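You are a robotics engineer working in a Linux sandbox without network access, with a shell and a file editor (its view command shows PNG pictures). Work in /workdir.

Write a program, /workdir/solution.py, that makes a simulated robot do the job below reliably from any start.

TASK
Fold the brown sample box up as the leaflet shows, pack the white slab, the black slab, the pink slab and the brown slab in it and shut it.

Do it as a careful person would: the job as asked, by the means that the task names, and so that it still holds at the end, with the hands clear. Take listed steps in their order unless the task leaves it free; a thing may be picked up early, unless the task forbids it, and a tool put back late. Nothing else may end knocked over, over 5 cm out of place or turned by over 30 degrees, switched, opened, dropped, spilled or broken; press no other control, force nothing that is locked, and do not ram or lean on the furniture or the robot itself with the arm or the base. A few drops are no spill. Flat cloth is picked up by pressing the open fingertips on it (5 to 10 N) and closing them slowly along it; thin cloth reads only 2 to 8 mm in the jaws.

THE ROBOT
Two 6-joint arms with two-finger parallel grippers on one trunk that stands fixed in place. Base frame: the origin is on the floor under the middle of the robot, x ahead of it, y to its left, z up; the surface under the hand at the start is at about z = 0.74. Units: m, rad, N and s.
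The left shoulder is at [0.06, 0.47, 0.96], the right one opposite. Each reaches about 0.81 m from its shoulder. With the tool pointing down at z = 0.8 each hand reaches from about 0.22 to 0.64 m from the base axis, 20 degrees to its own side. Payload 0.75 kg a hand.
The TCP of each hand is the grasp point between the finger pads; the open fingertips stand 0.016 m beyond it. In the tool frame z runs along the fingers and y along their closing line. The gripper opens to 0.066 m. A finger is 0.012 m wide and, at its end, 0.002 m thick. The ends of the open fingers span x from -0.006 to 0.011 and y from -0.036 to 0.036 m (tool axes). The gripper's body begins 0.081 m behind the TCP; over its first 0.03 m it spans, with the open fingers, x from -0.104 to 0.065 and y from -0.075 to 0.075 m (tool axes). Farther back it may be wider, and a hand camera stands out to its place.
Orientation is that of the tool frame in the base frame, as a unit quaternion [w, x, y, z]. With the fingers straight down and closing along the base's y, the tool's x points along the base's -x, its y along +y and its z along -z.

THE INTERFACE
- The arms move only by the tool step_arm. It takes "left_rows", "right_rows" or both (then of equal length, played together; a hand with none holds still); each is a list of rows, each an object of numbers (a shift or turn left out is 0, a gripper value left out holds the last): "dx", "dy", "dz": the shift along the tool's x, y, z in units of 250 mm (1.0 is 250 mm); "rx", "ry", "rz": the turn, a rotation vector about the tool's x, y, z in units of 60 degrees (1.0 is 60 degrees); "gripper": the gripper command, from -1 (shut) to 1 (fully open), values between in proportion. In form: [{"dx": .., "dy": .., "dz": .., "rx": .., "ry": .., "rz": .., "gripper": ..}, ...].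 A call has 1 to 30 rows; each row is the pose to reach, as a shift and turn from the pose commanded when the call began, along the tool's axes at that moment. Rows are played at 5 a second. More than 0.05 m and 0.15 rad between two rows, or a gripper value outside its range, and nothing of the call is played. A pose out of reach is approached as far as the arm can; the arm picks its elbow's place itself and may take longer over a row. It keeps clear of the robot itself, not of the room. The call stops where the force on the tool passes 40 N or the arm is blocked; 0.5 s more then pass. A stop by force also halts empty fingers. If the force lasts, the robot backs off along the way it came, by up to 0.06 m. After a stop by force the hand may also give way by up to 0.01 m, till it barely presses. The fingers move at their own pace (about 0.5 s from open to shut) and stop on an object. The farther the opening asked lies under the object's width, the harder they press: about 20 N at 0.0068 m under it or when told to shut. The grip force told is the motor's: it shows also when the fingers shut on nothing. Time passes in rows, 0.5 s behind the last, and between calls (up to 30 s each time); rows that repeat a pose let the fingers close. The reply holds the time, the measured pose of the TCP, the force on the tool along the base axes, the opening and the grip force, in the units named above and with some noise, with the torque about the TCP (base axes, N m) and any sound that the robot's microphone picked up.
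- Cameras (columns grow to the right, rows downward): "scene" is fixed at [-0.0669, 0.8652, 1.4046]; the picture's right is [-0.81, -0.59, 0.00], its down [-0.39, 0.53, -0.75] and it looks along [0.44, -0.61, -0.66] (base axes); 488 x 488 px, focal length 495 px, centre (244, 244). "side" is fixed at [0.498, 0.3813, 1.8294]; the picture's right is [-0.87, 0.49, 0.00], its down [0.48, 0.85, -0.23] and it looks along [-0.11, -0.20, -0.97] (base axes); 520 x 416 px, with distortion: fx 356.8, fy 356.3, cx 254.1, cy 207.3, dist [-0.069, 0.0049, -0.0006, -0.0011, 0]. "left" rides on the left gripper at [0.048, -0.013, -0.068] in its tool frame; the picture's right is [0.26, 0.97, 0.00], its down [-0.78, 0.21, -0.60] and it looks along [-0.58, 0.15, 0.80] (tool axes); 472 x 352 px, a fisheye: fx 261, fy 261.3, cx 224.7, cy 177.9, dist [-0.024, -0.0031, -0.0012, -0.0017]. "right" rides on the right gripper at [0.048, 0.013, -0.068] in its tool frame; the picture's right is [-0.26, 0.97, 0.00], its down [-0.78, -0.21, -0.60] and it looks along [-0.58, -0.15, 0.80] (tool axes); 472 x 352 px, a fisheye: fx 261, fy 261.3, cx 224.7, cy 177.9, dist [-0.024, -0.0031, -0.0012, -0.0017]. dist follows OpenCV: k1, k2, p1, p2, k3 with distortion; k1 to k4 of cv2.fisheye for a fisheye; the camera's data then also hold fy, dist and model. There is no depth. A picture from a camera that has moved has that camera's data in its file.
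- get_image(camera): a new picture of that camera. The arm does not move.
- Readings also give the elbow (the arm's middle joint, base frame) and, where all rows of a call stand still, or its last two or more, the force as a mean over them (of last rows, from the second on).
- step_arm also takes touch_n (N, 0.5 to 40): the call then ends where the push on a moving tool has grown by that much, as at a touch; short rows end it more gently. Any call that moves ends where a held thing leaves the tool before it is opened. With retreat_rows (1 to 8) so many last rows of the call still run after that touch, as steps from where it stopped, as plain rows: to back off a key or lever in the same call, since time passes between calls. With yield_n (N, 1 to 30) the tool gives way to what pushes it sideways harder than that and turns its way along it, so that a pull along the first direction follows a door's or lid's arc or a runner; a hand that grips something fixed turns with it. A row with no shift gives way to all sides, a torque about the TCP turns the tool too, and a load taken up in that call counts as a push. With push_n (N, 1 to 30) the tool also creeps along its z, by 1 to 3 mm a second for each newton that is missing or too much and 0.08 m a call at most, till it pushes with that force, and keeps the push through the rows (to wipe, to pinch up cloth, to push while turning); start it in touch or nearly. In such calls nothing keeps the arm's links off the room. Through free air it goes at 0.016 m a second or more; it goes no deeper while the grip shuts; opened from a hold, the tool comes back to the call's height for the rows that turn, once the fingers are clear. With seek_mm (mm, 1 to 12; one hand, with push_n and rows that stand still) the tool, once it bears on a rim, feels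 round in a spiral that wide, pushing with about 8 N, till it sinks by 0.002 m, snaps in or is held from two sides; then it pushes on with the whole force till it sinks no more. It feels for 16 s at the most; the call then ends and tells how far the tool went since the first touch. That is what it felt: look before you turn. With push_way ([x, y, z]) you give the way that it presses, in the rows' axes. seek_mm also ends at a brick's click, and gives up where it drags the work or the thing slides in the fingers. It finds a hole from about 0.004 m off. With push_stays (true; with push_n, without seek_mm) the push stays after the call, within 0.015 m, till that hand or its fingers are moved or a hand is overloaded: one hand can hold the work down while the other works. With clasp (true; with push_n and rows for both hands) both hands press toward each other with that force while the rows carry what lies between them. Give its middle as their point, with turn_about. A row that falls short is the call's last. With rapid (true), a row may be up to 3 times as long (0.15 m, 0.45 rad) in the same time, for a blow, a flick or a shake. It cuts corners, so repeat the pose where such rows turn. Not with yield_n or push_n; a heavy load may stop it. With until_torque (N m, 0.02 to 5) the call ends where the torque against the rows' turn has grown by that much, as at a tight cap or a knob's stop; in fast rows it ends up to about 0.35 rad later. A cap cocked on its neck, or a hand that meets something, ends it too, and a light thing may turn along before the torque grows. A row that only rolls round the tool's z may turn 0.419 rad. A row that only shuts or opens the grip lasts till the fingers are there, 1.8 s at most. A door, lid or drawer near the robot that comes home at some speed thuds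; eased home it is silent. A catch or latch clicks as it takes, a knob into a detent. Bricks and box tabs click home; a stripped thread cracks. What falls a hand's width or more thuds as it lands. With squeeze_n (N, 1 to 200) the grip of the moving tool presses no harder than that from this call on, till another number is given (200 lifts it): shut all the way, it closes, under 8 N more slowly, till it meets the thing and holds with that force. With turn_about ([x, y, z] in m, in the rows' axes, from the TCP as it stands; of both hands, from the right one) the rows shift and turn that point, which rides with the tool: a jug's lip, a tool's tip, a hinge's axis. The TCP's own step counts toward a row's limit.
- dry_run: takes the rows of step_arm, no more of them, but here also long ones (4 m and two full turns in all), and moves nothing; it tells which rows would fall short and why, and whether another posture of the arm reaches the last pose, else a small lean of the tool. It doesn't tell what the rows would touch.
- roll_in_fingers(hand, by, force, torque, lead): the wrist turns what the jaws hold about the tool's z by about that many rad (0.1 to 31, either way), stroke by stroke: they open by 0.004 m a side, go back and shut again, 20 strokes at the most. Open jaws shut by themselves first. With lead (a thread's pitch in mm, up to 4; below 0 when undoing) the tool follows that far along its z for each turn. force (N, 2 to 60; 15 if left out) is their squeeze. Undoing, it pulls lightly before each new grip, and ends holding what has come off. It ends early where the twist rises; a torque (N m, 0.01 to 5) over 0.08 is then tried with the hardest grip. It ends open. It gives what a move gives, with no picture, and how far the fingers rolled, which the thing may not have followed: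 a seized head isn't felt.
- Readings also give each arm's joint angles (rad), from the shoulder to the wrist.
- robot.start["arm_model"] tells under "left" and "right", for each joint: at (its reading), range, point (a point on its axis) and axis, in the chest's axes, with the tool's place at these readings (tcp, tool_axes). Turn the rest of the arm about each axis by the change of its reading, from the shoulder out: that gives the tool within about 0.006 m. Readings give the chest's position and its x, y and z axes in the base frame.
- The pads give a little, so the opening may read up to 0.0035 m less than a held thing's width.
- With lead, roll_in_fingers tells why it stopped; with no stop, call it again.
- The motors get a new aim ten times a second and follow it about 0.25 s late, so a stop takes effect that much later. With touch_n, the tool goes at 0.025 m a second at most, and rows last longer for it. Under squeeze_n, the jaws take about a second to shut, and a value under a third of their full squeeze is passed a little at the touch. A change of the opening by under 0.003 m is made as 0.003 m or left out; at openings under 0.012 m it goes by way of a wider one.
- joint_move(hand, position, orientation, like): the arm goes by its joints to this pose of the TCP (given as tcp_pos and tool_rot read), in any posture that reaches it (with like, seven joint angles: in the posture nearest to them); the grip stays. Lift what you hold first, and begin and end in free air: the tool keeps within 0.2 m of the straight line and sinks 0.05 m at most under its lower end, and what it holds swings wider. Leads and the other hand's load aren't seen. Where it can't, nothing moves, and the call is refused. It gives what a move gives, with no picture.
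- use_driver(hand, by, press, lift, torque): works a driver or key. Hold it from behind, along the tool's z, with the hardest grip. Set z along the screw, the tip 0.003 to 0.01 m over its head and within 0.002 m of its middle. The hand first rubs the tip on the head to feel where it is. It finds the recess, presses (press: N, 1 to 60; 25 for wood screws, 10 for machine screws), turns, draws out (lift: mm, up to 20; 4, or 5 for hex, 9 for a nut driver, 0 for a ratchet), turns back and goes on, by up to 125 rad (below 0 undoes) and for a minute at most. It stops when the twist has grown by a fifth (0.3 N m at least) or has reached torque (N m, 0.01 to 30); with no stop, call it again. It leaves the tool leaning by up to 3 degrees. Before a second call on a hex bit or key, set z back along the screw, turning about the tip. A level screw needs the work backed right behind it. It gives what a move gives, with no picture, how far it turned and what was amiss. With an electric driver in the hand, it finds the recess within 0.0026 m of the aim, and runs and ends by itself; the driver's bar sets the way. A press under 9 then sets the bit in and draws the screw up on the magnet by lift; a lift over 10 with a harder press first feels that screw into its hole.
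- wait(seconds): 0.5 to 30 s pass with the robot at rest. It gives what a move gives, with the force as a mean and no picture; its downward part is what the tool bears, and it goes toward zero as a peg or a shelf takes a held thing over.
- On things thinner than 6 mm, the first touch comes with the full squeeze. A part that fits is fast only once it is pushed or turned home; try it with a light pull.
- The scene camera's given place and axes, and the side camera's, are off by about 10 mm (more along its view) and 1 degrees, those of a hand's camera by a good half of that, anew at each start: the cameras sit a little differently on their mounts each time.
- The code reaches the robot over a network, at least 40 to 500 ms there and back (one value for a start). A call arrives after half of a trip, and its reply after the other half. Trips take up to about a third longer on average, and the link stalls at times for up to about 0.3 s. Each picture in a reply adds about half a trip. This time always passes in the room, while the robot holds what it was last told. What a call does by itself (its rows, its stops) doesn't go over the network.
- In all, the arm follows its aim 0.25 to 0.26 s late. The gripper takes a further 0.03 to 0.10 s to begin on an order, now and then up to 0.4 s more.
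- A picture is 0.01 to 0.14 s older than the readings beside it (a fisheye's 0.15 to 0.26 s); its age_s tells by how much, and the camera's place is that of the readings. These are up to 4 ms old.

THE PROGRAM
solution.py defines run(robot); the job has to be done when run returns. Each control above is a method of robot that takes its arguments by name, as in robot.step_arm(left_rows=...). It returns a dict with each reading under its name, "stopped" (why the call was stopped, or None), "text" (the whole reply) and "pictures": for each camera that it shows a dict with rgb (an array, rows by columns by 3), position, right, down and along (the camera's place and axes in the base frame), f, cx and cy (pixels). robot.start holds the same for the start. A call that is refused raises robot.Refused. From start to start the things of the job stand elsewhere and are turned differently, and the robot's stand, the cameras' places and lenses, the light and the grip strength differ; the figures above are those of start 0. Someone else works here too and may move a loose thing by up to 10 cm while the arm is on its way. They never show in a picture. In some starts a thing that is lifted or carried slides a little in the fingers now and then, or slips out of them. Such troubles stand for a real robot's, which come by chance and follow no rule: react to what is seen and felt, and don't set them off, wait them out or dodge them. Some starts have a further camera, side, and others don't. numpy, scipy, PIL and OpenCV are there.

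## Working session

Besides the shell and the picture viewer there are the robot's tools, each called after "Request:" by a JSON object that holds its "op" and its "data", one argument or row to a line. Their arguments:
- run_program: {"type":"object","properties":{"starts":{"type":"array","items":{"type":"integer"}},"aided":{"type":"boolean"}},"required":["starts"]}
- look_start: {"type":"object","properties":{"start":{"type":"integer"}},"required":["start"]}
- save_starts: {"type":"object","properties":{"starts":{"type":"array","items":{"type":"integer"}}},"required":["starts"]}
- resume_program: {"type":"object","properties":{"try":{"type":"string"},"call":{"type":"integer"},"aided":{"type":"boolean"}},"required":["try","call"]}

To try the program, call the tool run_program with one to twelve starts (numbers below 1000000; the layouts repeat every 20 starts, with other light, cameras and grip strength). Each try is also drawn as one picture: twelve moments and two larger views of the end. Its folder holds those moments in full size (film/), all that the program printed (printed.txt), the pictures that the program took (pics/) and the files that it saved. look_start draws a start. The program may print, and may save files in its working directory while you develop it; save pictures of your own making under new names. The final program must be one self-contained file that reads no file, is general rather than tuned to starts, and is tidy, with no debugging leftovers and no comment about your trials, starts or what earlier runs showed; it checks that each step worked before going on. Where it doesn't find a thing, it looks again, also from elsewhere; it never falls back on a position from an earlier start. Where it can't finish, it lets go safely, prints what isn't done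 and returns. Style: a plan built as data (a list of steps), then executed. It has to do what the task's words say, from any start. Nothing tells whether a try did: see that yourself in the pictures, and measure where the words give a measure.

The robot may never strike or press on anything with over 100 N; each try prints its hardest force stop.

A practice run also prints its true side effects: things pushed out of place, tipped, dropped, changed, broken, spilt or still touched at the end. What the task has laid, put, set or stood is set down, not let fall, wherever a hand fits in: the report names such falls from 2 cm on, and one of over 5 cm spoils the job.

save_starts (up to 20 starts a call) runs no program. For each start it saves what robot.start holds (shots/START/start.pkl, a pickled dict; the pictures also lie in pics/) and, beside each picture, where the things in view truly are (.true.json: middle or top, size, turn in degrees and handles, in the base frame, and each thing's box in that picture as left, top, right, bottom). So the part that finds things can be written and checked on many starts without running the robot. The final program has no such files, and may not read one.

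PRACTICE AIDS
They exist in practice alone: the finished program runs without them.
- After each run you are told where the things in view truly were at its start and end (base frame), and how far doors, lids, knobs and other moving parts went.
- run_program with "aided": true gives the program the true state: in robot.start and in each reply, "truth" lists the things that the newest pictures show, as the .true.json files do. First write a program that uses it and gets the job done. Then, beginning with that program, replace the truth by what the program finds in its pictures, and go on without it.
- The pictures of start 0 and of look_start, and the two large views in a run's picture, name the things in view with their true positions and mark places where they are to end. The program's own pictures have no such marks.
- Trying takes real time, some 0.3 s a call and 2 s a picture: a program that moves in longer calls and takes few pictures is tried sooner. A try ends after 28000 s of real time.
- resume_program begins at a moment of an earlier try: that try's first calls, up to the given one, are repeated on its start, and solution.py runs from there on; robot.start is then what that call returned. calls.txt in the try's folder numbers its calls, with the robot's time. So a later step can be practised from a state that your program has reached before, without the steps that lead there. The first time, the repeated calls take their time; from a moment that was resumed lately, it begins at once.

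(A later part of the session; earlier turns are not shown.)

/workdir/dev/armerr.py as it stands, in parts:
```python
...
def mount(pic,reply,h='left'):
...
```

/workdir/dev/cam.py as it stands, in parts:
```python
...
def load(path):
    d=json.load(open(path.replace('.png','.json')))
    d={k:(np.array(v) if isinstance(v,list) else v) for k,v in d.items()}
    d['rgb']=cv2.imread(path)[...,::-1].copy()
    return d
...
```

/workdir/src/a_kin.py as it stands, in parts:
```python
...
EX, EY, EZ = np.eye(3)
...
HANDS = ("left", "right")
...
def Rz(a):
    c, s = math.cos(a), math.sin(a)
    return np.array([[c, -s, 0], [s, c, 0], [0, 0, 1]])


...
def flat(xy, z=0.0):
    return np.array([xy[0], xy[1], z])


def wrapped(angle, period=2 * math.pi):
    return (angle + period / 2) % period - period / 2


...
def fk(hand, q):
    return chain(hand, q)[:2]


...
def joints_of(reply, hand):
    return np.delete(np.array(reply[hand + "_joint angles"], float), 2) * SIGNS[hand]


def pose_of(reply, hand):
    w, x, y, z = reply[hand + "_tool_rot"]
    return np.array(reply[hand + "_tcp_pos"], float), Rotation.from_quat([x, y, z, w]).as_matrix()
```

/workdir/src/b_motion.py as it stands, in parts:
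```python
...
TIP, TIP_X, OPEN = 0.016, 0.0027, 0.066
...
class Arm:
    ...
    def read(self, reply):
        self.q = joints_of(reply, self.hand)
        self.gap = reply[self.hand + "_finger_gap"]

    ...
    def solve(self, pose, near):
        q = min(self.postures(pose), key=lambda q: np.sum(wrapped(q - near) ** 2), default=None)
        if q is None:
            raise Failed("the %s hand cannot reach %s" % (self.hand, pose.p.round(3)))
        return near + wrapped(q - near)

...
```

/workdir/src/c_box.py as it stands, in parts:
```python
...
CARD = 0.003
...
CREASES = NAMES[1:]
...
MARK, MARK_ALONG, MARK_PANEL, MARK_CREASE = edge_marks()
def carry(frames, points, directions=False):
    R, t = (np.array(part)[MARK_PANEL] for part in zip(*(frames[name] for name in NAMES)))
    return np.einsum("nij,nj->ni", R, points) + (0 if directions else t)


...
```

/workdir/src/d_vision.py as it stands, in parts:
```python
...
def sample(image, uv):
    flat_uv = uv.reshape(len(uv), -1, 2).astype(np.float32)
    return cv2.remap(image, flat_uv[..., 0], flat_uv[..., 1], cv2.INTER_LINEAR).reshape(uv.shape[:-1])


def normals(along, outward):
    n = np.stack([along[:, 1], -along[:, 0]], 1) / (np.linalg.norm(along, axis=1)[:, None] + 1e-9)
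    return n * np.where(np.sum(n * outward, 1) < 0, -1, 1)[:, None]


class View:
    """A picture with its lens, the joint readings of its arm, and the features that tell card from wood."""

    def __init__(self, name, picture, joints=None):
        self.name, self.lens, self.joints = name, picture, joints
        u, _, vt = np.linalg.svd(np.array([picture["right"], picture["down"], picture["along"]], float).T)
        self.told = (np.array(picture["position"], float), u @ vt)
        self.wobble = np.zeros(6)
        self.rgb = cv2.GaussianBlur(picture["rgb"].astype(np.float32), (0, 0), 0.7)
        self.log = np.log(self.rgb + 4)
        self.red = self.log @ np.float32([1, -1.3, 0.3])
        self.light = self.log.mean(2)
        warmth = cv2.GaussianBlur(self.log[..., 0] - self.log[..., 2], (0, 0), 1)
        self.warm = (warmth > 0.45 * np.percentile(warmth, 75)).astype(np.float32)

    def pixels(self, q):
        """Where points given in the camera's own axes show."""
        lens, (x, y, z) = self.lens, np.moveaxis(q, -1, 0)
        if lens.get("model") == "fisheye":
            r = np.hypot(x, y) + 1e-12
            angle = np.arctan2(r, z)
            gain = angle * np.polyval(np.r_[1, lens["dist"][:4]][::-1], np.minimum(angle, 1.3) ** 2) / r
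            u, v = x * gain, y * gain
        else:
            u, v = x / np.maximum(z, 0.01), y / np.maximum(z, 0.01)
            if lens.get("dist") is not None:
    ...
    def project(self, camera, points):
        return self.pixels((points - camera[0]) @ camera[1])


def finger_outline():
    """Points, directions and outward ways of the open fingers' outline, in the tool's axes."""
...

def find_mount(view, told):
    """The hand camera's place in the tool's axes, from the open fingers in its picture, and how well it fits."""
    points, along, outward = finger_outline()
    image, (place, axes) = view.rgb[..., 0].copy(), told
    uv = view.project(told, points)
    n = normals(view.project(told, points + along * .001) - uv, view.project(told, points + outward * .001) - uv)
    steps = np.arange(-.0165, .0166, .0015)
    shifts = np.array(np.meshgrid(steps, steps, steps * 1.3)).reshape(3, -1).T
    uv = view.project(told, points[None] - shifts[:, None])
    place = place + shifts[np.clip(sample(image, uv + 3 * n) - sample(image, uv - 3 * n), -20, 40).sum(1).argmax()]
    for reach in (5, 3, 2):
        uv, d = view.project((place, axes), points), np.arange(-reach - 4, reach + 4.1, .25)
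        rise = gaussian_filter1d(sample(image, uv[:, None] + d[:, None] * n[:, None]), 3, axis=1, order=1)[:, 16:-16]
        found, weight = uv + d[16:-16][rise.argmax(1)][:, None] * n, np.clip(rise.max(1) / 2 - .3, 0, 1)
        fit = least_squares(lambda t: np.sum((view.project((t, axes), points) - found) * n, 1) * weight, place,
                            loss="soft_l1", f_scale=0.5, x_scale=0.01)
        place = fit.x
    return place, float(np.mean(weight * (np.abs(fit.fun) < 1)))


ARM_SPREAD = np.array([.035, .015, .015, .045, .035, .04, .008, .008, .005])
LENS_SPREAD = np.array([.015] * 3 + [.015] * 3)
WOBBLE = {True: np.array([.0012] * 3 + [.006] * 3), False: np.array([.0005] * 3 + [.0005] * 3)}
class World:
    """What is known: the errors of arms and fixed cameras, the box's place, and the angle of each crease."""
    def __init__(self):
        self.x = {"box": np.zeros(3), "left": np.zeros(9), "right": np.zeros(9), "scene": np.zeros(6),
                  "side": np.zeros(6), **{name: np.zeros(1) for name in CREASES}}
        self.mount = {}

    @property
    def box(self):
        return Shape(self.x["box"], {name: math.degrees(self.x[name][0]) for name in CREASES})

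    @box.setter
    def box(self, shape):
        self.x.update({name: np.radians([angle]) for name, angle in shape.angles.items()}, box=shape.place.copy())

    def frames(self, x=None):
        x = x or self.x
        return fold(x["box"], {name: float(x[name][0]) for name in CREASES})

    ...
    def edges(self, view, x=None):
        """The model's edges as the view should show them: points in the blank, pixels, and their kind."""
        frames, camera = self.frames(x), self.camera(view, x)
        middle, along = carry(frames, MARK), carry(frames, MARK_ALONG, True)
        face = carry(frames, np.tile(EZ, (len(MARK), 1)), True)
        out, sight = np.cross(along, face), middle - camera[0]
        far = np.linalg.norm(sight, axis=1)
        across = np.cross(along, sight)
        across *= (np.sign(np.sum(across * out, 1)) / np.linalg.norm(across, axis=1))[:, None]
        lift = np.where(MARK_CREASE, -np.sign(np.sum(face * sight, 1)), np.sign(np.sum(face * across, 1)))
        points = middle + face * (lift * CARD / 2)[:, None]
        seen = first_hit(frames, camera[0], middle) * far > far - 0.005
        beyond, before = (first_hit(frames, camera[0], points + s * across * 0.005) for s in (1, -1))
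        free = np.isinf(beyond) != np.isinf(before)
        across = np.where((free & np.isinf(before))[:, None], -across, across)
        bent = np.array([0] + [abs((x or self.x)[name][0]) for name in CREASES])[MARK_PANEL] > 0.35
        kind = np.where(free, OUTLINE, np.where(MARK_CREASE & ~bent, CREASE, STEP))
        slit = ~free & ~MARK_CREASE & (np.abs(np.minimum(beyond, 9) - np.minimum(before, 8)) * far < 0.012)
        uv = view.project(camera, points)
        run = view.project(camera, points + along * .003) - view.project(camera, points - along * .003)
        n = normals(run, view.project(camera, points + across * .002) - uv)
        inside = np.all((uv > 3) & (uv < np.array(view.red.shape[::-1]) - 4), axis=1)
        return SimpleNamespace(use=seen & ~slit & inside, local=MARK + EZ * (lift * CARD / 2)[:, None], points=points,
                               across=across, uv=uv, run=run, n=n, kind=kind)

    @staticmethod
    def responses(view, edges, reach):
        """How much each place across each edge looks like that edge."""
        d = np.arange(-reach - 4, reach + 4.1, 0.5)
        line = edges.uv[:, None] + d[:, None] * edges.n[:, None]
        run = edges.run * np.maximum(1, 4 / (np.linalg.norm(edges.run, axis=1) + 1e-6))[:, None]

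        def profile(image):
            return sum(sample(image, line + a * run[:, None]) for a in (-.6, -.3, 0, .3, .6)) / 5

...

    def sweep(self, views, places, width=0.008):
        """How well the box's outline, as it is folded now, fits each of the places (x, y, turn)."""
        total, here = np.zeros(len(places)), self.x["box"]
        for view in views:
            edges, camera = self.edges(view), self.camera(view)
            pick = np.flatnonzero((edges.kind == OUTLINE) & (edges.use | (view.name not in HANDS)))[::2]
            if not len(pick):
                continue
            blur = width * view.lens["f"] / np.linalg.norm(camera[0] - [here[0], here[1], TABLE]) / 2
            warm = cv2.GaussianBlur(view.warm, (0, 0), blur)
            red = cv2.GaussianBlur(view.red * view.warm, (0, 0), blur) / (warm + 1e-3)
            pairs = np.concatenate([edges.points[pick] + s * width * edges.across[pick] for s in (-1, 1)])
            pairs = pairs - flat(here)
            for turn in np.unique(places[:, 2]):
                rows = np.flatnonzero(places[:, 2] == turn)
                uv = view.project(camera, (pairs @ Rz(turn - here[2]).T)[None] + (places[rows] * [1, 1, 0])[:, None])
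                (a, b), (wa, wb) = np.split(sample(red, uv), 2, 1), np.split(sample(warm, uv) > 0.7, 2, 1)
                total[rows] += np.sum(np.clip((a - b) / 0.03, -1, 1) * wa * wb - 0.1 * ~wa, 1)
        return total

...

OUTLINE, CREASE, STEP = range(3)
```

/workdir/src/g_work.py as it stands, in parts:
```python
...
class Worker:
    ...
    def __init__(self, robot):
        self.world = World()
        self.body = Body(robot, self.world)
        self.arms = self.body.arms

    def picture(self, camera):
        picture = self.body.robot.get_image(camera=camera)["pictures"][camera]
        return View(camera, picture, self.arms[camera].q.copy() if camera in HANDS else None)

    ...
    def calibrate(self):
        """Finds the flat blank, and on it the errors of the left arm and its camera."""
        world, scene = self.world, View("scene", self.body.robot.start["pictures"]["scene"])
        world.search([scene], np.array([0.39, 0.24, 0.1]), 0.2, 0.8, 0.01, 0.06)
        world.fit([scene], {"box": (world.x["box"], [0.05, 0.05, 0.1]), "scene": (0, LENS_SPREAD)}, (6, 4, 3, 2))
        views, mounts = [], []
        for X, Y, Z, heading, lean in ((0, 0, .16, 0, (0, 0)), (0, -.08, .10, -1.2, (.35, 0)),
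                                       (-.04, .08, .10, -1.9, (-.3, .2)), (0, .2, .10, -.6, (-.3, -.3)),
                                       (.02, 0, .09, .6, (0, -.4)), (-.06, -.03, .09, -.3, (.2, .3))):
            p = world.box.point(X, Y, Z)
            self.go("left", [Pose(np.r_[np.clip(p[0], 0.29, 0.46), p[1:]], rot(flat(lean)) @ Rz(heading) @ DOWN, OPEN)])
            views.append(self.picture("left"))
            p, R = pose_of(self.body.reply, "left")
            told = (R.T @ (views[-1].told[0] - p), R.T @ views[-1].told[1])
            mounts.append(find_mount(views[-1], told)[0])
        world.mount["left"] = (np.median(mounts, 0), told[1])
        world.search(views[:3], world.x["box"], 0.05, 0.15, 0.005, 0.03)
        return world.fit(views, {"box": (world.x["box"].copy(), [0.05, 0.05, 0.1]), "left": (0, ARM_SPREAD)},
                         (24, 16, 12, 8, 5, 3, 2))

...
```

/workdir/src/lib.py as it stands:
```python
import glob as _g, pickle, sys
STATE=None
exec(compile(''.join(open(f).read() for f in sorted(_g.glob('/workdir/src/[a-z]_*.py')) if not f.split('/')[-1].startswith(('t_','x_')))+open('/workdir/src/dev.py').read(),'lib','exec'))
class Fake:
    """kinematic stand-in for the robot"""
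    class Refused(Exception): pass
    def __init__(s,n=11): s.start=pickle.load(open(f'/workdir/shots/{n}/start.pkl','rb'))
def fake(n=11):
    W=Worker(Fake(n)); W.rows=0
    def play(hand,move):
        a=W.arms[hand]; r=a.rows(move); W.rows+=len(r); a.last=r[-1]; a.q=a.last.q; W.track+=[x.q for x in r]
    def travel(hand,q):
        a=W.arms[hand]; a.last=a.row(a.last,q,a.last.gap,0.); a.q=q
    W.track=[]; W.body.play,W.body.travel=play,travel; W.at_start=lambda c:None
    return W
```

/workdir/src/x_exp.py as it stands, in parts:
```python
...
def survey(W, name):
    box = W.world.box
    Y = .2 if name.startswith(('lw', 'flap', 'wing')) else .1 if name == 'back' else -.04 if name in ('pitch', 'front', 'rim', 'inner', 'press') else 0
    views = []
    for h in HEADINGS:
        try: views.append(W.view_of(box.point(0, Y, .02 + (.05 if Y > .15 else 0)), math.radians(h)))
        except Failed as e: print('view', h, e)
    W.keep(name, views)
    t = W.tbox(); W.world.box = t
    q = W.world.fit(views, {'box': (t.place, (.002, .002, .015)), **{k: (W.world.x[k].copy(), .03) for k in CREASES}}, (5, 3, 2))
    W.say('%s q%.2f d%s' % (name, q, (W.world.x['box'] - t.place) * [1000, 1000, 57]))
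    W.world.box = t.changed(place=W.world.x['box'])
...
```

View /workdir/pics/tmp.png

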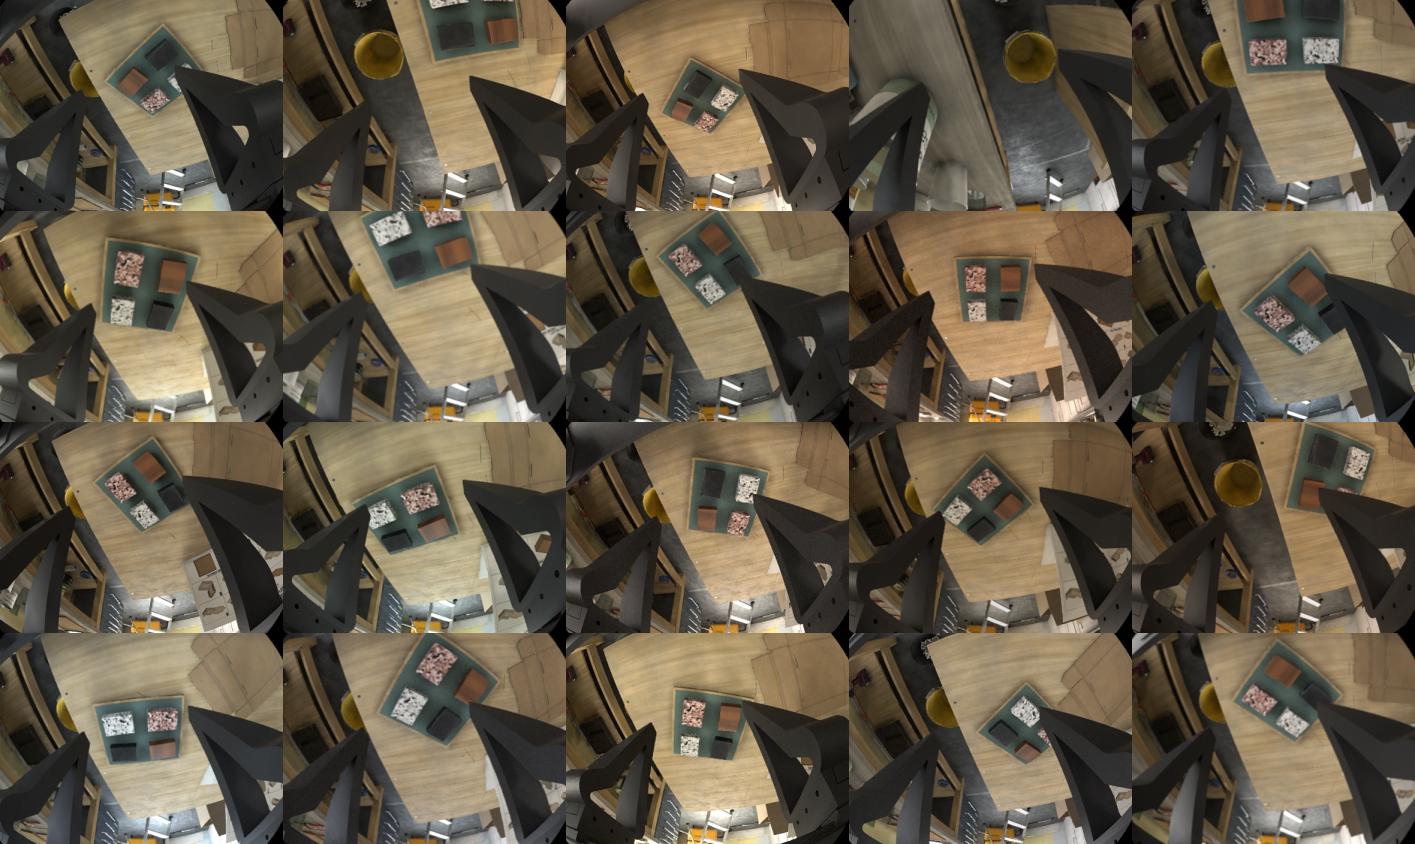

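```bash
cd /workdir/src; cat > t_col.py <<'E'
from lib import *
import json,glob
np.set_printoptions(precision=2)
D={}
for n in range(20):
  s=pickle.load(open(f'../shots/{n}/start.pkl','rb'))
  for cam in ('right','left','scene'):
    T=json.load(open(glob.glob(f'../shots/{n}/pics/*{cam}.true.json')[0]))['things']
    v=View(cam,s['pictures'][cam]); L=np.log(cv2.GaussianBlur(v.rgb,(0,0),1.5)+4); F=np.dstack([L[...,0]-L[...,1],L[...,1]-L[...,2],L.mean(2)])
    w=(v.warm>.5)&(v.light>np.percentile(v.light,55)); wood=np.median(F[w],0)
    D.setdefault('wood '+cam,[]).append(wood)
    for t in T:
        if 'slab' in t['name']:
            l,tp,r,b=t['box']; x,y=(l+r)//2,(tp+b)//2; k=max(2,(r-l)//7)
            if r-l<15 or b-tp<15 or tp<2: continue
            D.setdefault(t['name']+' '+cam,[]).append(np.log(v.rgb[y-k:y+k,x-k:x+k].mean((0,1))+4)@np.array([[1,-1,0],[0,1,-1],[1/3]*3]).T-wood)
for k,v in sorted(D.items()):
    v=np.array(v); print(k,len(v),np.median(v,0),np.percentile(v,15,0),np.percentile(v,85,0))
E
python3 t_col.py
```

```text
Traceback (most recent call last):
  File "/workdir/src/t_col.py", line 14, in <module>
    l,tp,r,b=t['box']; x,y=(l+r)//2,(tp+b)//2; k=max(2,(r-l)//7)
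             ~^^^^^^^
KeyError: 'box'
```

```bash
cd /workdir/src; sed -i "s/if 'slab' in t\['name'\]:/if 'slab' in t['name'] and 'box' in t:/" t_col.py; python3 t_col.py
```

```text
black slab left 15 [nan nan nan] [nan nan nan] [nan nan nan]
black slab right 18 [-0.11 -0.25 -1.01] [-0.12 -0.26 -1.09] [-0.11 -0.24 -0.96]
black slab scene 18 [-0.12 -0.25 -1.04] [-0.13 -0.29 -1.15] [-0.09 -0.2  -0.97]
brown slab left 15 [ 0.2   0.03 -0.39] [ 0.14  0.   -0.58] [ 0.21  0.05 -0.21]
brown slab right 18 [ 0.24  0.06 -0.46] [ 0.14 -0.08 -0.56] [ 0.25  0.11 -0.33]
brown slab scene 20 [ 0.2   0.   -0.52] [ 0.16 -0.03 -0.58] [ 0.23  0.08 -0.38]
pink slab left 15 [nan nan nan] [nan nan nan] [nan nan nan]
pink slab right 17 [ 0.09 -0.18 -0.05] [ 0.07 -0.19 -0.1 ] [ 0.1  -0.17  0.04]
pink slab scene 19 [ 0.06 -0.19 -0.01] [ 0.05 -0.2  -0.11] [ 0.08 -0.18  0.12]
white slab left 17 [-0.12 -0.22  0.2 ] [-0.13 -0.23 -0.  ] [-0.01  0.    0.33]
white slab right 17 [-0.11 -0.21  0.26] [-0.11 -0.22  0.17] [-0.1  -0.2   0.32]
white slab scene 19 [-0.11 -0.22  0.26] [-0.12 -0.23  0.17] [-0.11 -0.22  0.34]
wood left 20 [0.16 0.31 4.78] [0.12 0.26 4.66] [0.18 0.33 4.81]
wood right 20 [0.13 0.27 4.88] [0.09 0.22 4.76] [0.18 0.34 4.97]
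wood scene 20 [0.15 0.29 4.82] [0.12 0.24 4.75] [0.17 0.32 4.91]/workdir/src/t_col.py:16: RuntimeWarning: Mean of empty slice.
  D.setdefault(t['name']+' '+cam,[]).append(np.log(v.rgb[y-k:y+k,x-k:x+k].mean((0,1))+4)@np.array([[1,-1,0],[0,1,-1],[1/3]*3]).T-wood)
numpy/_core/_methods.py:136: RuntimeWarning: invalid value encountered in divide
  ret = um.true_divide(
```

```bash
cd /workdir/src; python3 - <<'E'
s=open('d_vision.py').read()
# View: gap, masks, colours
s=s.replace('''    def __init__(self, name, picture, joints=None):
        self.name, self.lens, self.joints = name, picture, joints
''','''    def __init__(self, name, picture, joints=None, gap=OPEN):
        self.name, self.lens, self.joints, self.gap = name, picture, joints, gap
''')
s=s.replace('''        self.warm = (warmth > 0.45 * np.percentile(warmth, 75)).astype(np.float32)
''','''        self.warm = (warmth > 0.45 * np.percentile(warmth, 75)).astype(np.float32)
        self.wood = np.median(tints(self.rgb[(self.warm > 0) & (self.light > np.percentile(self.light, 55))]), 0)

    def free(self, mount):
        """1 where the picture is not hidden by the fingers."""
        free = np.ones(self.light.shape, np.float32)
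        for s in (-1, 1) if mount else ():
            points = np.array([(TIP_X + a * (0.006 + 0.33 * d), s * (self.gap / 2 + b * (0.003 + 0.35 * d)), TIP - d)
                               for d in np.arange(-0.001, 0.075, 0.005) for a in (-1, 1) for b in (-0.1, 1)])
            cv2.fillConvexPoly(free, cv2.convexHull(self.project(mount, points).astype(np.int32)), 0)
        return cv2.erode(free, np.ones((5, 5)))
''')
s=s.replace('''def normals(along, outward):''','''def tints(rgb):
    """Red over green, green over blue and brightness, as logarithms."""
    return np.log(rgb + 4) @ np.float32([[1, 0, 1 / 3], [-1, 1, 1 / 3], [0, -1, 1 / 3]])


def normals(along, outward):''')
s=s.replace('''def find_mount(view, told):
    """The hand camera's place in the tool's axes, from the open fingers in its picture, and how well it fits."""
    points, along, outward = finger_outline()
    image, (place, axes) = view.rgb[..., 0].copy(), told
''','''def find_mount(view):
    """The hand camera's place and axes on the tool, from the open fingers in its picture, and how well they fit."""
    (points, along, outward), (p, R) = finger_outline(), fk(view.name, view.joints)
    place, axes = told = (R.T @ (view.told[0] - p), R.T @ view.told[1])
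    image = view.rgb[..., 0].copy()
''')
s=s.replace("    return place, float(np.mean(weight * (np.abs(fit.fun) < 1)))","    return place, axes, float(np.mean(weight * (np.abs(fit.fun) < 1)))")
s=s.replace('''**{name: np.zeros(1) for name in CREASES}}
        self.mount = {}
''','''**{name: np.zeros(1) for name in CREASES}}
        self.mount = {}

    def learn_mount(self, views):
        places, axes, _ = zip(*sorted(map(find_mount, views), key=lambda mount: -mount[2])[:3])
        self.mount[views[0].name] = (np.median(places, 0), axes[0])
''')
a=s.index('    @staticmethod\n    def responses'); b=s.index('    def sweep(')
s=s[:a]+'''    def slab_edges(self, view, name):
        """The slab's outline as the view should show it."""
        camera, place = self.camera(view), self.x[name]
        points = on_slab(place, SLAB_MARK)
        facing = np.einsum("nij,nj->ni", SLAB_FACES @ Rz(place[2]).T, camera[0] - points) > 0
        uv = view.project(camera, points)
        run = view.project(camera, on_slab(place, SLAB_MARK + 0.005 * np.cross(*SLAB_FACES.swapaxes(0, 1)))) - uv
        return SimpleNamespace(use=facing[:, 0] != facing[:, 1], uv=uv, run=run, n=normals(run, uv - uv.mean(0)),
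                               kind=np.full(len(uv), OUTLINE), points_at=lambda x: on_slab(x[name], SLAB_MARK))

    def match(self, view, thing, reach):
        """Looks across each of the thing's edges, up to `reach` pixels, for the place that looks most like it."""
        edges = self.edges(view) if thing == "box" else self.slab_edges(view, thing)
        d = np.arange(-reach - 4, reach + 4.1, 0.5)
        line = edges.uv[:, None] + d[:, None] * edges.n[:, None]
        run = edges.run * np.maximum(1, 4 / (np.linalg.norm(edges.run, axis=1) + 1e-6))[:, None]

        def profile(image):
            return sum(sample(image, line + a * run[:, None]) for a in (-.6, -.3, 0, .3, .6)) / 5

        if thing == "box":
            light, kind, visible = profile(view.light), edges.kind[:, None], view.warm
            outline = -gaussian_filter1d(profile(view.red), 3, axis=1, order=1) / 0.0035
            crease = gaussian_filter1d(light, 3, axis=1, order=2) / 0.003
            step = np.abs(gaussian_filter1d(light, 2.5, axis=1, order=1)) / 0.015
            answer = np.where(kind == OUTLINE, outline, np.where(kind == CREASE, crease, step))
        else:
            stone = np.clip(profile((tints(view.rgb) - view.wood)[..., :2] @ np.float32(SLABS[thing].apart)), 0, 1)
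            answer = -gaussian_filter1d(stone, 3, axis=1, order=1) / 0.04
            visible = view.free(self.mount.get(view.name))
        clear = (minimum_filter1d(profile(visible), 15, axis=1) > 0.95) & edges.use[:, None]
        d, answer = d[8:-8], (answer * clear)[:, 8:-8]
        best = np.argmax(np.minimum(answer, 1.5 + 0.1 * answer) * np.exp(-0.5 * (d / reach) ** 2), 1)
        edges.weight = np.clip(answer[np.arange(len(best)), best] - 0.3, 0, 1) * (
            (edges.kind == OUTLINE) | (reach <= 6))
        edges.found, edges.clear = edges.uv + d[best][:, None] * edges.n, clear[:, clear.shape[1] // 2]
        edges.view, edges.hangs_on = view, [view.name, thing] + CREASES * (thing == "box")
        return edges

    def misses(self, edges, x=None, wobble=None):
        uv = edges.view.project(self.camera(edges.view, x, wobble), edges.points_at(x or self.x))
        return np.sum((uv - edges.found) * edges.n, 1)

    def fit(self, views, priors, reaches=(12, 8, 5, 3, 2)):
        """Fits the named unknowns (name: (mean, spread)) to the edges; returns the share of edges that agree."""
        things = [name for name in priors if name in SLABS] or ["box"]
        slots = [(name, i) for name in priors for i in range(len(self.x[name]))]
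        mean = np.concatenate([np.broadcast_to(m, len(self.x[name])) for name, (m, _) in priors.items()])
        firm = np.concatenate([np.broadcast_to(s, len(self.x[name])) for name, (_, s) in priors.items()]
                              + [WOBBLE[view.name in HANDS] for view in views]) ** -2.0
        for reach in reaches:
            matches = [self.match(view, thing, reach) for view in views for thing in things]
            for _ in range(2):
                H, g = np.diag(firm), firm * np.concatenate(
                    [np.concatenate([self.x[name] for name in priors]) - mean] + [view.wobble for view in views])
                for edges in matches:
                    miss = self.misses(edges)
                    J = np.zeros((len(miss), len(firm)))
                    for j, (name, i) in enumerate(slots):
                        if name in edges.hangs_on:
                            x = dict(self.x, **{name: self.x[name] + 1e-5 * np.eye(len(self.x[name]))[i]})
                            J[:, j] = (self.misses(edges, x) - miss) / 1e-5
                    for i in range(6):
                        J[:, len(slots) + 6 * views.index(edges.view) + i] = (self.misses(
                            edges, wobble=edges.view.wobble + 1e-5 * np.eye(6)[i]) - miss) / 1e-5
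                    weight = edges.weight / (1 + (miss / max(1, reach / 3)) ** 2) / max(1, reach / 4)
                    H, g = H + J.T @ (J * weight[:, None]), g + J.T @ (weight * miss)
                move = -np.linalg.solve(H, g)
                for j, (name, i) in enumerate(slots):
                    self.x[name] = self.x[name] + move[j] * np.eye(len(self.x[name]))[i]
                for k, view in enumerate(views):
                    view.wobble = view.wobble + move[len(slots) + 6 * k:][:6]
        good = sum(np.sum((edges.weight > 0.2) & (np.abs(self.misses(edges)) < 1.5)) for edges in matches)
        return good / max(30, sum(np.sum(edges.clear) for edges in matches))

    def spot_slab(self, view, name, middle, span, foot=BOARD):
        """How well the best place within `span` of a point fits the slab's colour and size, and that place."""
        cell, camera = 0.002, self.camera(view)
        steps = np.arange(-span - 0.05, span + 0.05, cell)
        grid = np.dstack(np.meshgrid(middle[0] + steps, middle[1] + steps, [foot + SLAB_SIZE[2]])).astype(float)
        uv = view.project(camera, grid).astype(np.float32)
        top = cv2.remap(cv2.GaussianBlur(view.rgb, (0, 0), 1), uv[..., 0], uv[..., 1], cv2.INTER_LINEAR)
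        free = sample(view.free(self.mount.get(view.name)), uv) * ((grid - camera[0]) @ camera[1][:, 2] > 0)
        off = (tints(cv2.GaussianBlur(top, (0, 0), 2.5)) - view.wood - SLABS[name].tint) / (0.07, 0.07, 0.35)
        alike = np.float32(np.exp(-0.5 * np.sum(off ** 2, 2)) * free)
        spots, best = np.dstack(np.meshgrid(*[np.arange(-30, 31) * cell] * 2)), (-1, None)
        for yaw in np.radians(np.arange(0, 180, 7.5)):
            beyond = np.max(np.abs(spots @ Rz(yaw)[:2, :2]) - SLAB_SIZE[:2] / 2, 2)
            inside, ring = beyond < -0.002, (beyond > 0.004) & (beyond < 0.016)
            score = cv2.filter2D(alike, -1, np.float32(inside / inside.sum() - ring / ring.sum()))[25:-25, 25:-25]
            row, column = np.unravel_index(score.argmax(), score.shape)
            if score[row, column] > best[0]:
                best = (score[row, column], np.r_[grid[row + 25, column + 25, :2], yaw, foot])
        return best

'''+s[b:]
s=s.replace('''        inside = np.all((uv > 3) & (uv < np.array(view.red.shape[::-1]) - 4), axis=1)
        return SimpleNamespace(use=seen & ~slit & inside, local=MARK + EZ * (lift * CARD / 2)[:, None], points=points,
                               across=across, uv=uv, run=run, n=n, kind=kind)
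''','''        inside = np.all((uv > 3) & (uv < np.array(view.red.shape[::-1]) - 4), axis=1)
        local = MARK + EZ * (lift * CARD / 2)[:, None]
        return SimpleNamespace(use=seen & ~slit & inside, points=points, across=across, uv=uv, run=run, n=n, kind=kind,
                               points_at=lambda x: carry(self.frames(x), local))
''')
s=s.replace('''

OUTLINE, CREASE, STEP = range(3)
''','')
s=s.replace("ARM_SPREAD = ","OUTLINE, CREASE, STEP = range(3)\nARM_SPREAD = ")
open('d_vision.py','w').write(s)

s=open('c_box.py').read()
s+='''

# ---------------------------------------------------------------- the slabs
# A slab's place is (x, y, turn of its short side, height of its foot).

SLAB_SIZE, BOARD = np.array([0.050, 0.070, 0.020]), 0.749
# Its tints against the table's, the weights of the first two that set it apart from table and board, its bed in the box.
Slab = namedtuple("Slab", "tint apart bed")
SLABS = {"white": Slab((-0.11, -0.22, 0.25), (2.4, -5.6), (0.036, 0.043)),
         "black": Slab((-0.11, -0.25, -1.0), (2.2, -5.0), (-0.036, 0.043)),
         "pink": Slab((0.08, -0.18, -0.03), (3.0, -4.2), (0.036, -0.037)),
         "brown": Slab((0.22, 0.04, -0.46), (5.0, -2.0), (-0.036, -0.037))}


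def slab_marks():
    """Points along the twelve edges, and the normals of the two faces that meet at each."""
    marks = []
    for axis, s, t in product(range(3), (-1, 1), (-1, 1)):
        along, a, b = np.roll(np.eye(3), -axis, 0)
        count = round(SLAB_SIZE[axis] / 0.006)
        for share in (np.arange(count) + 1) / (count + 1) - 0.5:
            marks.append(((along * share + (s * a + t * b + EZ) / 2) * SLAB_SIZE, (s * a, t * b)))
    return [np.array(column) for column in zip(*marks)]


SLAB_MARK, SLAB_FACES = slab_marks()


def on_slab(place, points):
    return points @ Rz(place[2]).T + flat(place, place[3])
'''
open('c_box.py','w').write(s)

s=open('g_work.py').read()
s=s.replace('''        return View(camera, picture, self.arms[camera].q.copy() if camera in HANDS else None)''','''        return View(camera, picture, *((self.arms[camera].q, self.arms[camera].gap) if camera in HANDS else ()))''')
s=s.replace("views, mounts = [], []","views = []").replace('''            p, R = pose_of(self.body.reply, "left")
            told = (R.T @ (views[-1].told[0] - p), R.T @ views[-1].told[1])
            mounts.append(find_mount(views[-1], told)[0])
        world.mount["left"] = (np.median(mounts, 0), told[1])
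''','''        world.learn_mount(views)
''')
open('g_work.py','w').write(s)
E
cat > t_slab.py <<'E'
from lib import *
import json,glob,time
tiles=[]
for n in range(20):
    s=pickle.load(open(f'../shots/{n}/start.pkl','rb'))
    T={t['name'].split()[0]:t for t in json.load(open(glob.glob(f'../shots/{n}/pics/*right.true.json')[0]))['things'] if 'slab' in t['name']}
    if not T: continue
    w=World(); v=View('right',s['pictures']['right'],joints_of(s,'right'),s['right_finger_gap']); m=find_mount(v); w.mount['right']=m[:2]
    t0=time.process_time(); R={k:w.spot_slab(v,k,(.47,-.15),.22) for k in SLABS}; ok=[k for k in R if R[k][0]>.4]
    for k in ok: w.x[k]=R[k][1]
    q=w.fit([v],{'right':(0,ARM_SPREAD),**{k:(w.x[k].copy(),(.03,.03,.3,.001)) for k in ok}},(12,8,5,3,2))
    print(n,'m%.2f q%.2f %.1fs'%(m[2],q,time.process_time()-t0),' '.join('%s %.2f %s'%(k[:3],R[k][0],np.round([*(w.x[k][:2]-T[k]['centre'][:2])*1000,wrapped(np.degrees(w.x[k][2])-T[k]['yaw'],180)]).astype(int) if k in ok and k in T else '') for k in R))
    im=np.ascontiguousarray(cv2.resize(v.lens['rgb'][...,::-1]*(.6+.4*v.free(w.mount['right']))[...,None],None,fx=2,fy=2).astype(np.uint8))
    for k in ok:
        e=w.match(v,k,2)
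        for uv,wt in zip(e.uv[e.clear],e.weight[e.clear]): cv2.circle(im,tuple(int(a) for a in (uv+.25)*2),1,(0,255,255) if wt>.2 else (0,0,255),-1)
    tiles.append(im[:420,250:720])
cv2.imwrite('../pics/tmp.png',np.vstack([np.hstack(tiles[i*3:i*3+3]) for i in range(2)]))
E
python3 t_slab.py
```

```text
0 m0.66 q1.01 0.4s whi 0.12  bla 0.82 [-8 -5  7] pin 0.78 [0 8 7] bro 0.55 [ 4 -3  7]
1 m0.77 q1.00 0.4s whi 0.13  bla 0.83 [3 4 1] pin 0.03  bro 0.67 [2 9 0]
2 m0.73 q1.00 0.4s whi 0.88 [ 6 -2  2] bla 0.82 [ 5 -7  1] pin 0.76 [10 -1  1] bro 0.24 
3 m0.89 q0.00 0.4s whi 0.00  bla 0.00  pin 0.00  bro 0.02 
4 m0.48 q1.00 0.4s whi 0.88 [-8  5 -1] bla 0.65 [-6  9 -1] pin 0.85 [-12   5  -3] bro 0.42 [-11   8  -2]
5 m0.89 q1.00 0.5s whi 0.91 [13 19  0] bla 0.80 [25 22  2] pin 0.84 [11 17  1] bro 0.65 [13 21  1]
6 m0.74 q1.03 0.4s whi 0.86 [26  8  5] bla 0.80 [32 18  6] pin 0.41 [16  8  9] bro 0.60 [18 21  7]
7 m0.58 q1.01 0.5s whi 0.92 [-10  -5   2] bla 0.60 [-8 -3  2] pin 0.84 [-8 -7  2] bro 0.61 [-10  -6   1]
8 m0.78 q0.98 0.5s whi 0.87 [-10  -8  -2] bla 0.69 [-1 -7 -2] pin 0.83 [-9 -5 -2] bro 0.67 [-5 -4 -1]
9 m0.50 q0.93 0.4s whi 0.83 [ 8  4 -1] bla 0.48 [  40 -260  -25] pin 0.83 [4 4 0] bro 0.68 [1 6 1]
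10 m0.68 q1.02 0.4s whi 0.89 [ 4  6 -1] bla 0.82 [ 6 10  0] pin 0.84 [ 2  5 -1] bro 0.60 [1 9 1]
11 m0.88 q0.86 0.4s whi 0.70 [16 -4 79] bla 0.79 [ 28 -14   6] pin 0.86 [  5 -10   5] bro 0.10 
12 m0.68 q1.00 0.4s whi 0.79 [ 0 14  3] bla 0.80 [7 9 5] pin 0.79 [ 7 21  4] bro 0.32 
13 m0.88 q1.01 0.4s whi 0.92 [16 -8 -3] bla 0.87 [ 32 -15  -4] pin 0.87 [21 -2 -5] bro 0.72 [28 -6 -4]
14 m0.60 q1.02 0.4s whi 0.87 [-3 -8  4] bla 0.87 [ 3 -9  4] pin 0.02  bro 0.61 [ 9 -3  4]
15 m0.54 q0.99 0.4s whi 0.87 [11 -7  0] bla 0.81 [17 -9  0] pin 0.86 [11 -8  0] bro 0.13 
16 m0.60 q1.00 0.4s whi 0.88 [22  1 -2] bla 0.83 [31  1 -2] pin 0.82 [21  7 -2] bro 0.54 [27  7 -1]
17 m0.86 q1.00 0.4s whi 0.83 [ 2  9 -2] bla 0.78 [18 11  1] pin 0.84 [ 0 13 -1] bro 0.61 [ 6 15 -2]
18 m0.70 q1.00 0.4s whi 0.87 [8 5 3] bla 0.78 [19  4  2] pin 0.18  bro 0.15 
19 m0.59 q0.92 0.4s whi 0.87 [-1  5 -5] bla 0.55 [ 0  0 88] pin 0.83 [-8 10 -5] bro 0.53 [-3 17 -4]
```

View /workdir/pics/tmp.png

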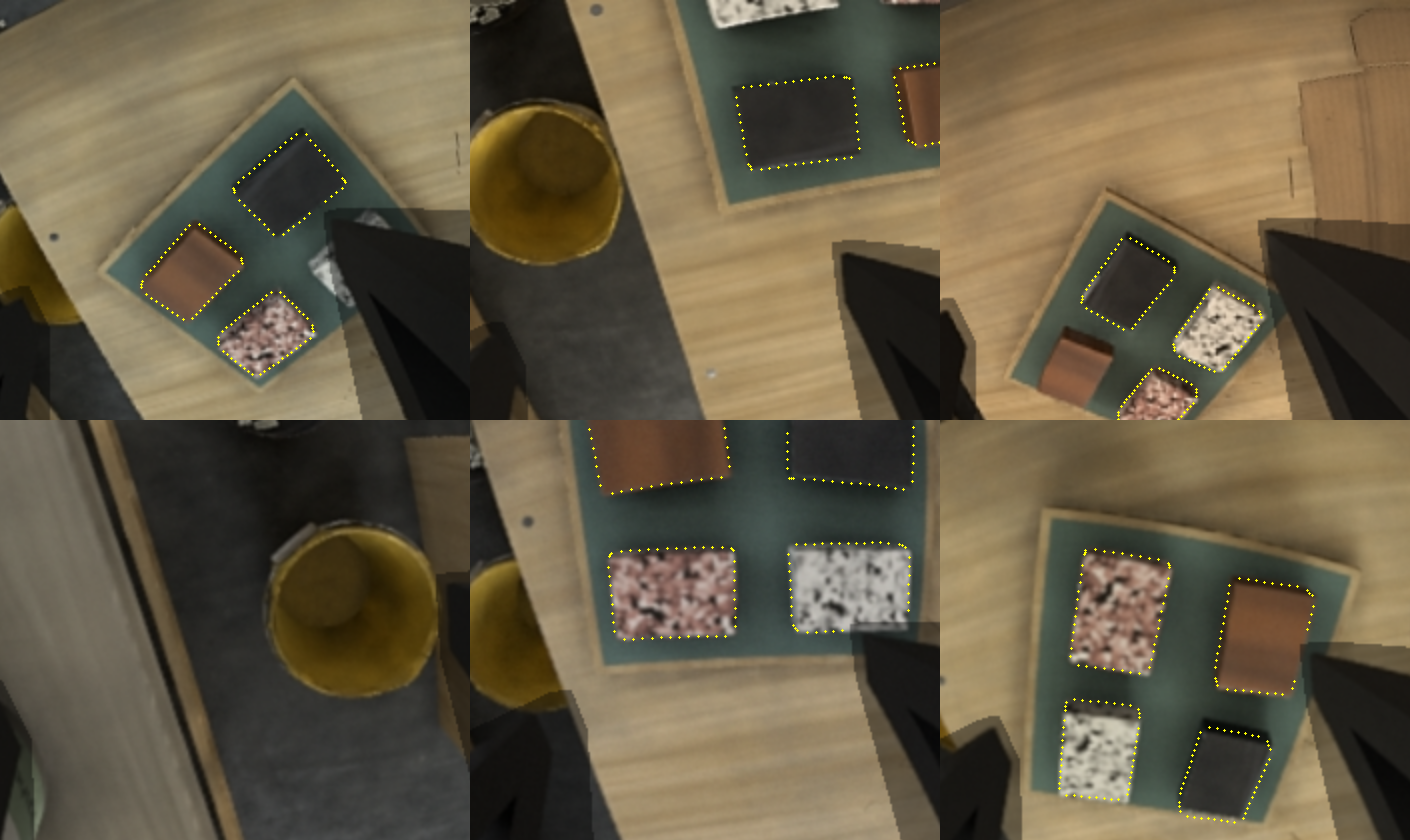

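```bash
cd /workdir/src; python3 - <<'E'
s=open('d_vision.py').read()
s=s.replace('''        off = (tints(cv2.GaussianBlur(top, (0, 0), 2.5)) - view.wood - SLABS[name].tint) / (0.07, 0.07, 0.35)
        alike = np.float32(np.exp(-0.5 * np.sum(off ** 2, 2)) * free)
''','''        tint, light = tints(cv2.GaussianBlur(top, (0, 0), 2)) - view.wood, tints(top)[..., 2]
        speckle = cv2.medianBlur(np.uint8(np.abs(light - cv2.GaussianBlur(light, (0, 0), 1.5)).clip(0, 1) * 255), 7) / 255
        look = np.dstack([tint, np.minimum(speckle, 0.03)]); self.dbg = (grid, np.dstack([tint, speckle]), free)
        alike = np.exp(-0.5 * np.sum(((look - SLABS[name].look) / LOOK_SPREAD) ** 2, 2)) * free
        stone = np.clip(tint[..., :2] @ SLABS[name].apart, 0, 1) * free
''')
s=s.replace('''            score = cv2.filter2D(alike, -1, np.float32(inside / inside.sum() - ring / ring.sum()))[25:-25, 25:-25]
''','''            score = (cv2.filter2D(alike, -1, inside / inside.sum())
                     - cv2.filter2D(np.maximum(alike, stone), -1, ring / ring.sum()))[25:-25, 25:-25]
''')
open('d_vision.py','w').write(s)
s=open('c_box.py').read()
s=s.replace('"tint apart bed"','"look apart bed"').replace("(-0.11, -0.22, 0.25)","(-0.11, -0.22, 0.25, 0.03)").replace("(-0.11, -0.25, -1.0)","(-0.11, -0.25, -1.0, 0.005)").replace("(0.08, -0.18, -0.03)","(0.08, -0.18, -0.03, 0.03)").replace("(0.22, 0.04, -0.46)","(0.2, 0.0, -0.42, 0.005)")
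s=s.replace("\n\n\ndef slab_marks","\nLOOK_SPREAD = (0.07, 0.11, 0.35, 0.015)\n\n\ndef slab_marks")
open('c_box.py','w').write(s)
E
cat > t_col.py <<'E'
from lib import *
import json,glob
np.set_printoptions(precision=3)
D={}
for n in range(20):
    s=pickle.load(open(f'../shots/{n}/start.pkl','rb'))
    w=World(); v=View('right',s['pictures']['right'],joints_of(s,'right'),s['right_finger_gap']); m=find_mount(v); w.mount['right']=m[:2]
    R={k:w.spot_slab(v,k,(.47,-.15),.22) for k in SLABS}; g,F,free=w.dbg
    print(n,' '.join('%s %.2f'%(k[:3],R[k][0]) for k in R))
    for k,(sc,p) in R.items():
        if sc>.25:
            ins=np.max(np.abs((g[...,:2]-p[:2])@Rz(p[2])[:2,:2])-SLAB_SIZE[:2]/2,2)<-.006
            D.setdefault(k,[]).append(np.median(F[ins],0))
for k,v in D.items(): print(k,*np.percentile(v,[0,50,100],0))
E
python3 t_col.py
```

```text
0 whi 0.01 bla 0.49 pin 0.68 bro 0.67
1 whi 0.04 bla 0.47 pin 0.02 bro 0.49
2 whi 0.48 bla 0.40 pin 0.55 bro 0.47
3 whi 0.00 bla 0.00 pin 0.00 bro 0.00
4 whi 0.60 bla 0.41 pin 0.79 bro 0.28
5 whi 0.54 bla 0.39 pin 0.81 bro 0.62
6 whi 0.63 bla 0.52 pin 0.42 bro 0.48
7 whi 0.58 bla 0.39 pin 0.80 bro 0.51
8 whi 0.56 bla 0.39 pin 0.80 bro 0.56
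9 whi 0.44 bla 0.37 pin 0.75 bro 0.53
10 whi 0.59 bla 0.43 pin 0.80 bro 0.46
11 whi 0.49 bla 0.45 pin 0.81 bro 0.16
12 whi 0.48 bla 0.44 pin 0.65 bro 0.54
13 whi 0.59 bla 0.49 pin 0.81 bro 0.67
14 whi 0.51 bla 0.40 pin 0.05 bro 0.43
15 whi 0.54 bla 0.42 pin 0.76 bro 0.18
16 whi 0.62 bla 0.49 pin 0.80 bro 0.40
17 whi 0.54 bla 0.45 pin 0.82 bro 0.64
18 whi 0.57 bla 0.48 pin 0.03 bro 0.29
19 whi 0.46 bla 0.19 pin 0.77 bro 0.41
black [-0.13  -0.26  -1.223  0.004] [-0.118 -0.245 -1.007  0.008] [-0.107 -0.186 -0.888  0.008]
pink [ 0.056 -0.198 -0.24   0.031] [ 0.07  -0.181 -0.043  0.059] [ 0.081 -0.171  0.103  0.082]
brown [ 0.136 -0.08  -0.704  0.004] [ 0.23   0.063 -0.535  0.004] [ 0.25   0.101 -0.295  0.008]
white [-0.116 -0.228  0.151  0.024] [-0.107 -0.213  0.267  0.035] [-0.102 -0.201  0.392  0.055]
```

```bash
cd /workdir/src; cat > t_col.py <<'E'
from lib import *
import json,glob
np.set_printoptions(precision=3)
D={}
for n in range(20):
    s=pickle.load(open(f'../shots/{n}/start.pkl','rb'))
    w=World(); v=View('right',s['pictures']['right'],joints_of(s,'right'),s['right_finger_gap']); m=find_mount(v); w.mount['right']=m[:2]
    sc,p=w.spot_slab(v,'pink',(.47,-.15),.22); g,F,free=w.dbg
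    if sc>.5:
        d=np.max(np.abs((g[...,:2]-p[:2])@Rz(p[2])[:2,:2])-SLAB_SIZE[:2]/2,2)
        m=(d>.004)&(d<.03)&(F[...,0]<-.2); D.setdefault('b',[]).append(np.median(F[m],0))
for k,v in D.items(): print(k,*np.percentile(v,[0,50,100],0))
E
python3 t_col.py
```

```text
b [-0.278 -0.19  -0.643  0.004] [-0.271 -0.177 -0.547  0.008] [-0.259 -0.165 -0.43   0.008]
```

```bash
cd /workdir/src; python3 - <<'E'
s=open('d_vision.py').read()
s=s.replace("; self.dbg = (grid, np.dstack([tint, speckle]), free)","")
open('d_vision.py','w').write(s)
s=open('c_box.py').read()
s=s.replace("(2.4, -5.6)","(4.8, -7.2)").replace("(2.2, -5.0)","(4.0, -6.0)").replace("(3.0, -4.2)","(3.2, -4.4)").replace("(0.2, 0.0, -0.42, 0.005)","(0.2, 0.02, -0.48, 0.005)").replace("(5.0, -2.0)","(5.0, -3.0)")
open('c_box.py','w').write(s)
E
python3 t_slab.py | cut -c1-150
```

```text
0 m0.66 q1.01 0.7s whi 0.10  bla 0.68 [-10  -3   7] pin 0.68 [-2  9  6] bro 0.64 [ 2 -2  7]
1 m0.77 q1.00 0.7s whi 0.14  bla 0.73 [3 3 1] pin 0.02  bro 0.57 [1 7 0]
2 m0.73 q1.00 0.7s whi 0.72 [-2 -2  0] bla 0.67 [ 1 -7  0] pin 0.55 [ 2 -2  1] bro 0.39 
3 m0.89 q0.00 0.8s whi 0.00  bla 0.00  pin 0.00  bro 0.02 
4 m0.48 q1.00 0.8s whi 0.80 [-3  9 -2] bla 0.53 [-2 13 -2] pin 0.79 [-7  8 -3] bro 0.35 
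5 m0.89 q1.00 0.8s whi 0.74 [15 16  1] bla 0.57 [24 19  2] pin 0.82 [12 14  2] bro 0.66 [12 17  2]
6 m0.74 q1.03 0.8s whi 0.82 [7 5 4] bla 0.74 [10 14  5] pin 0.42 [-2  6  7] bro 0.57 [-2 16  6]
7 m0.58 q1.01 0.7s whi 0.80 [-7 -5  2] bla 0.47 [-5 -3  1] pin 0.80 [-5 -8  2] bro 0.59 [-7 -7  2]
8 m0.78 q0.97 0.8s whi 0.75 [ -8 -12  -2] bla 0.57 [ -2 -10  -1] pin 0.80 [-9 -9 -2] bro 0.62 [-6 -8 -1]
9 m0.50 q1.00 0.7s whi 0.57 [ 7  7 -2] bla 0.37  pin 0.75 [ 2  9 -2] bro 0.61 [ 3 11 -1]
10 m0.68 q1.02 0.8s whi 0.77 [ 8  5 -1] bla 0.59 [8 8 0] pin 0.80 [6 3 0] bro 0.53 [4 6 0]
11 m0.88 q0.91 0.7s whi 0.67 [10 -5 89] bla 0.60 [ 30 -14   6] pin 0.81 [  8 -10   4] bro 0.13 
12 m0.68 q1.00 0.7s whi 0.72 [ 2 16  3] bla 0.68 [ 9 11  5] pin 0.65 [10 24  4] bro 0.46 [14 18  4]
13 m0.88 q1.00 0.8s whi 0.77 [ 17 -12  -4] bla 0.67 [ 32 -18  -3] pin 0.81 [20 -6 -4] bro 0.70 [ 27 -10  -3]
14 m0.60 q1.02 0.7s whi 0.68 [ 0 -5  4] bla 0.68 [ 6 -7  5] pin 0.05  bro 0.48 [12  0  5]
15 m0.54 q1.00 0.7s whi 0.77 [ 15 -14   1] bla 0.61 [ 24 -15   2] pin 0.76 [ 12 -13   1] bro 0.13 
16 m0.60 q1.00 0.8s whi 0.83 [21 -3 -1] bla 0.66 [30 -2  0] pin 0.80 [20  2 -1] bro 0.48 [25  2  0]
17 m0.86 q1.01 0.8s whi 0.72 [ 6  8 -1] bla 0.60 [19 11  0] pin 0.82 [ 2 12 -1] bro 0.66 [ 8 14 -1]
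18 m0.70 q1.01 0.7s whi 0.80 [ 7 10  2] bla 0.62 [16  8  2] pin 0.03  bro 0.23 
19 m0.59 q1.00 0.7s whi 0.65 [ 5  9 -5] bla 0.35  pin 0.77 [-1 13 -5] bro 0.49 [ 3 18 -3]
```

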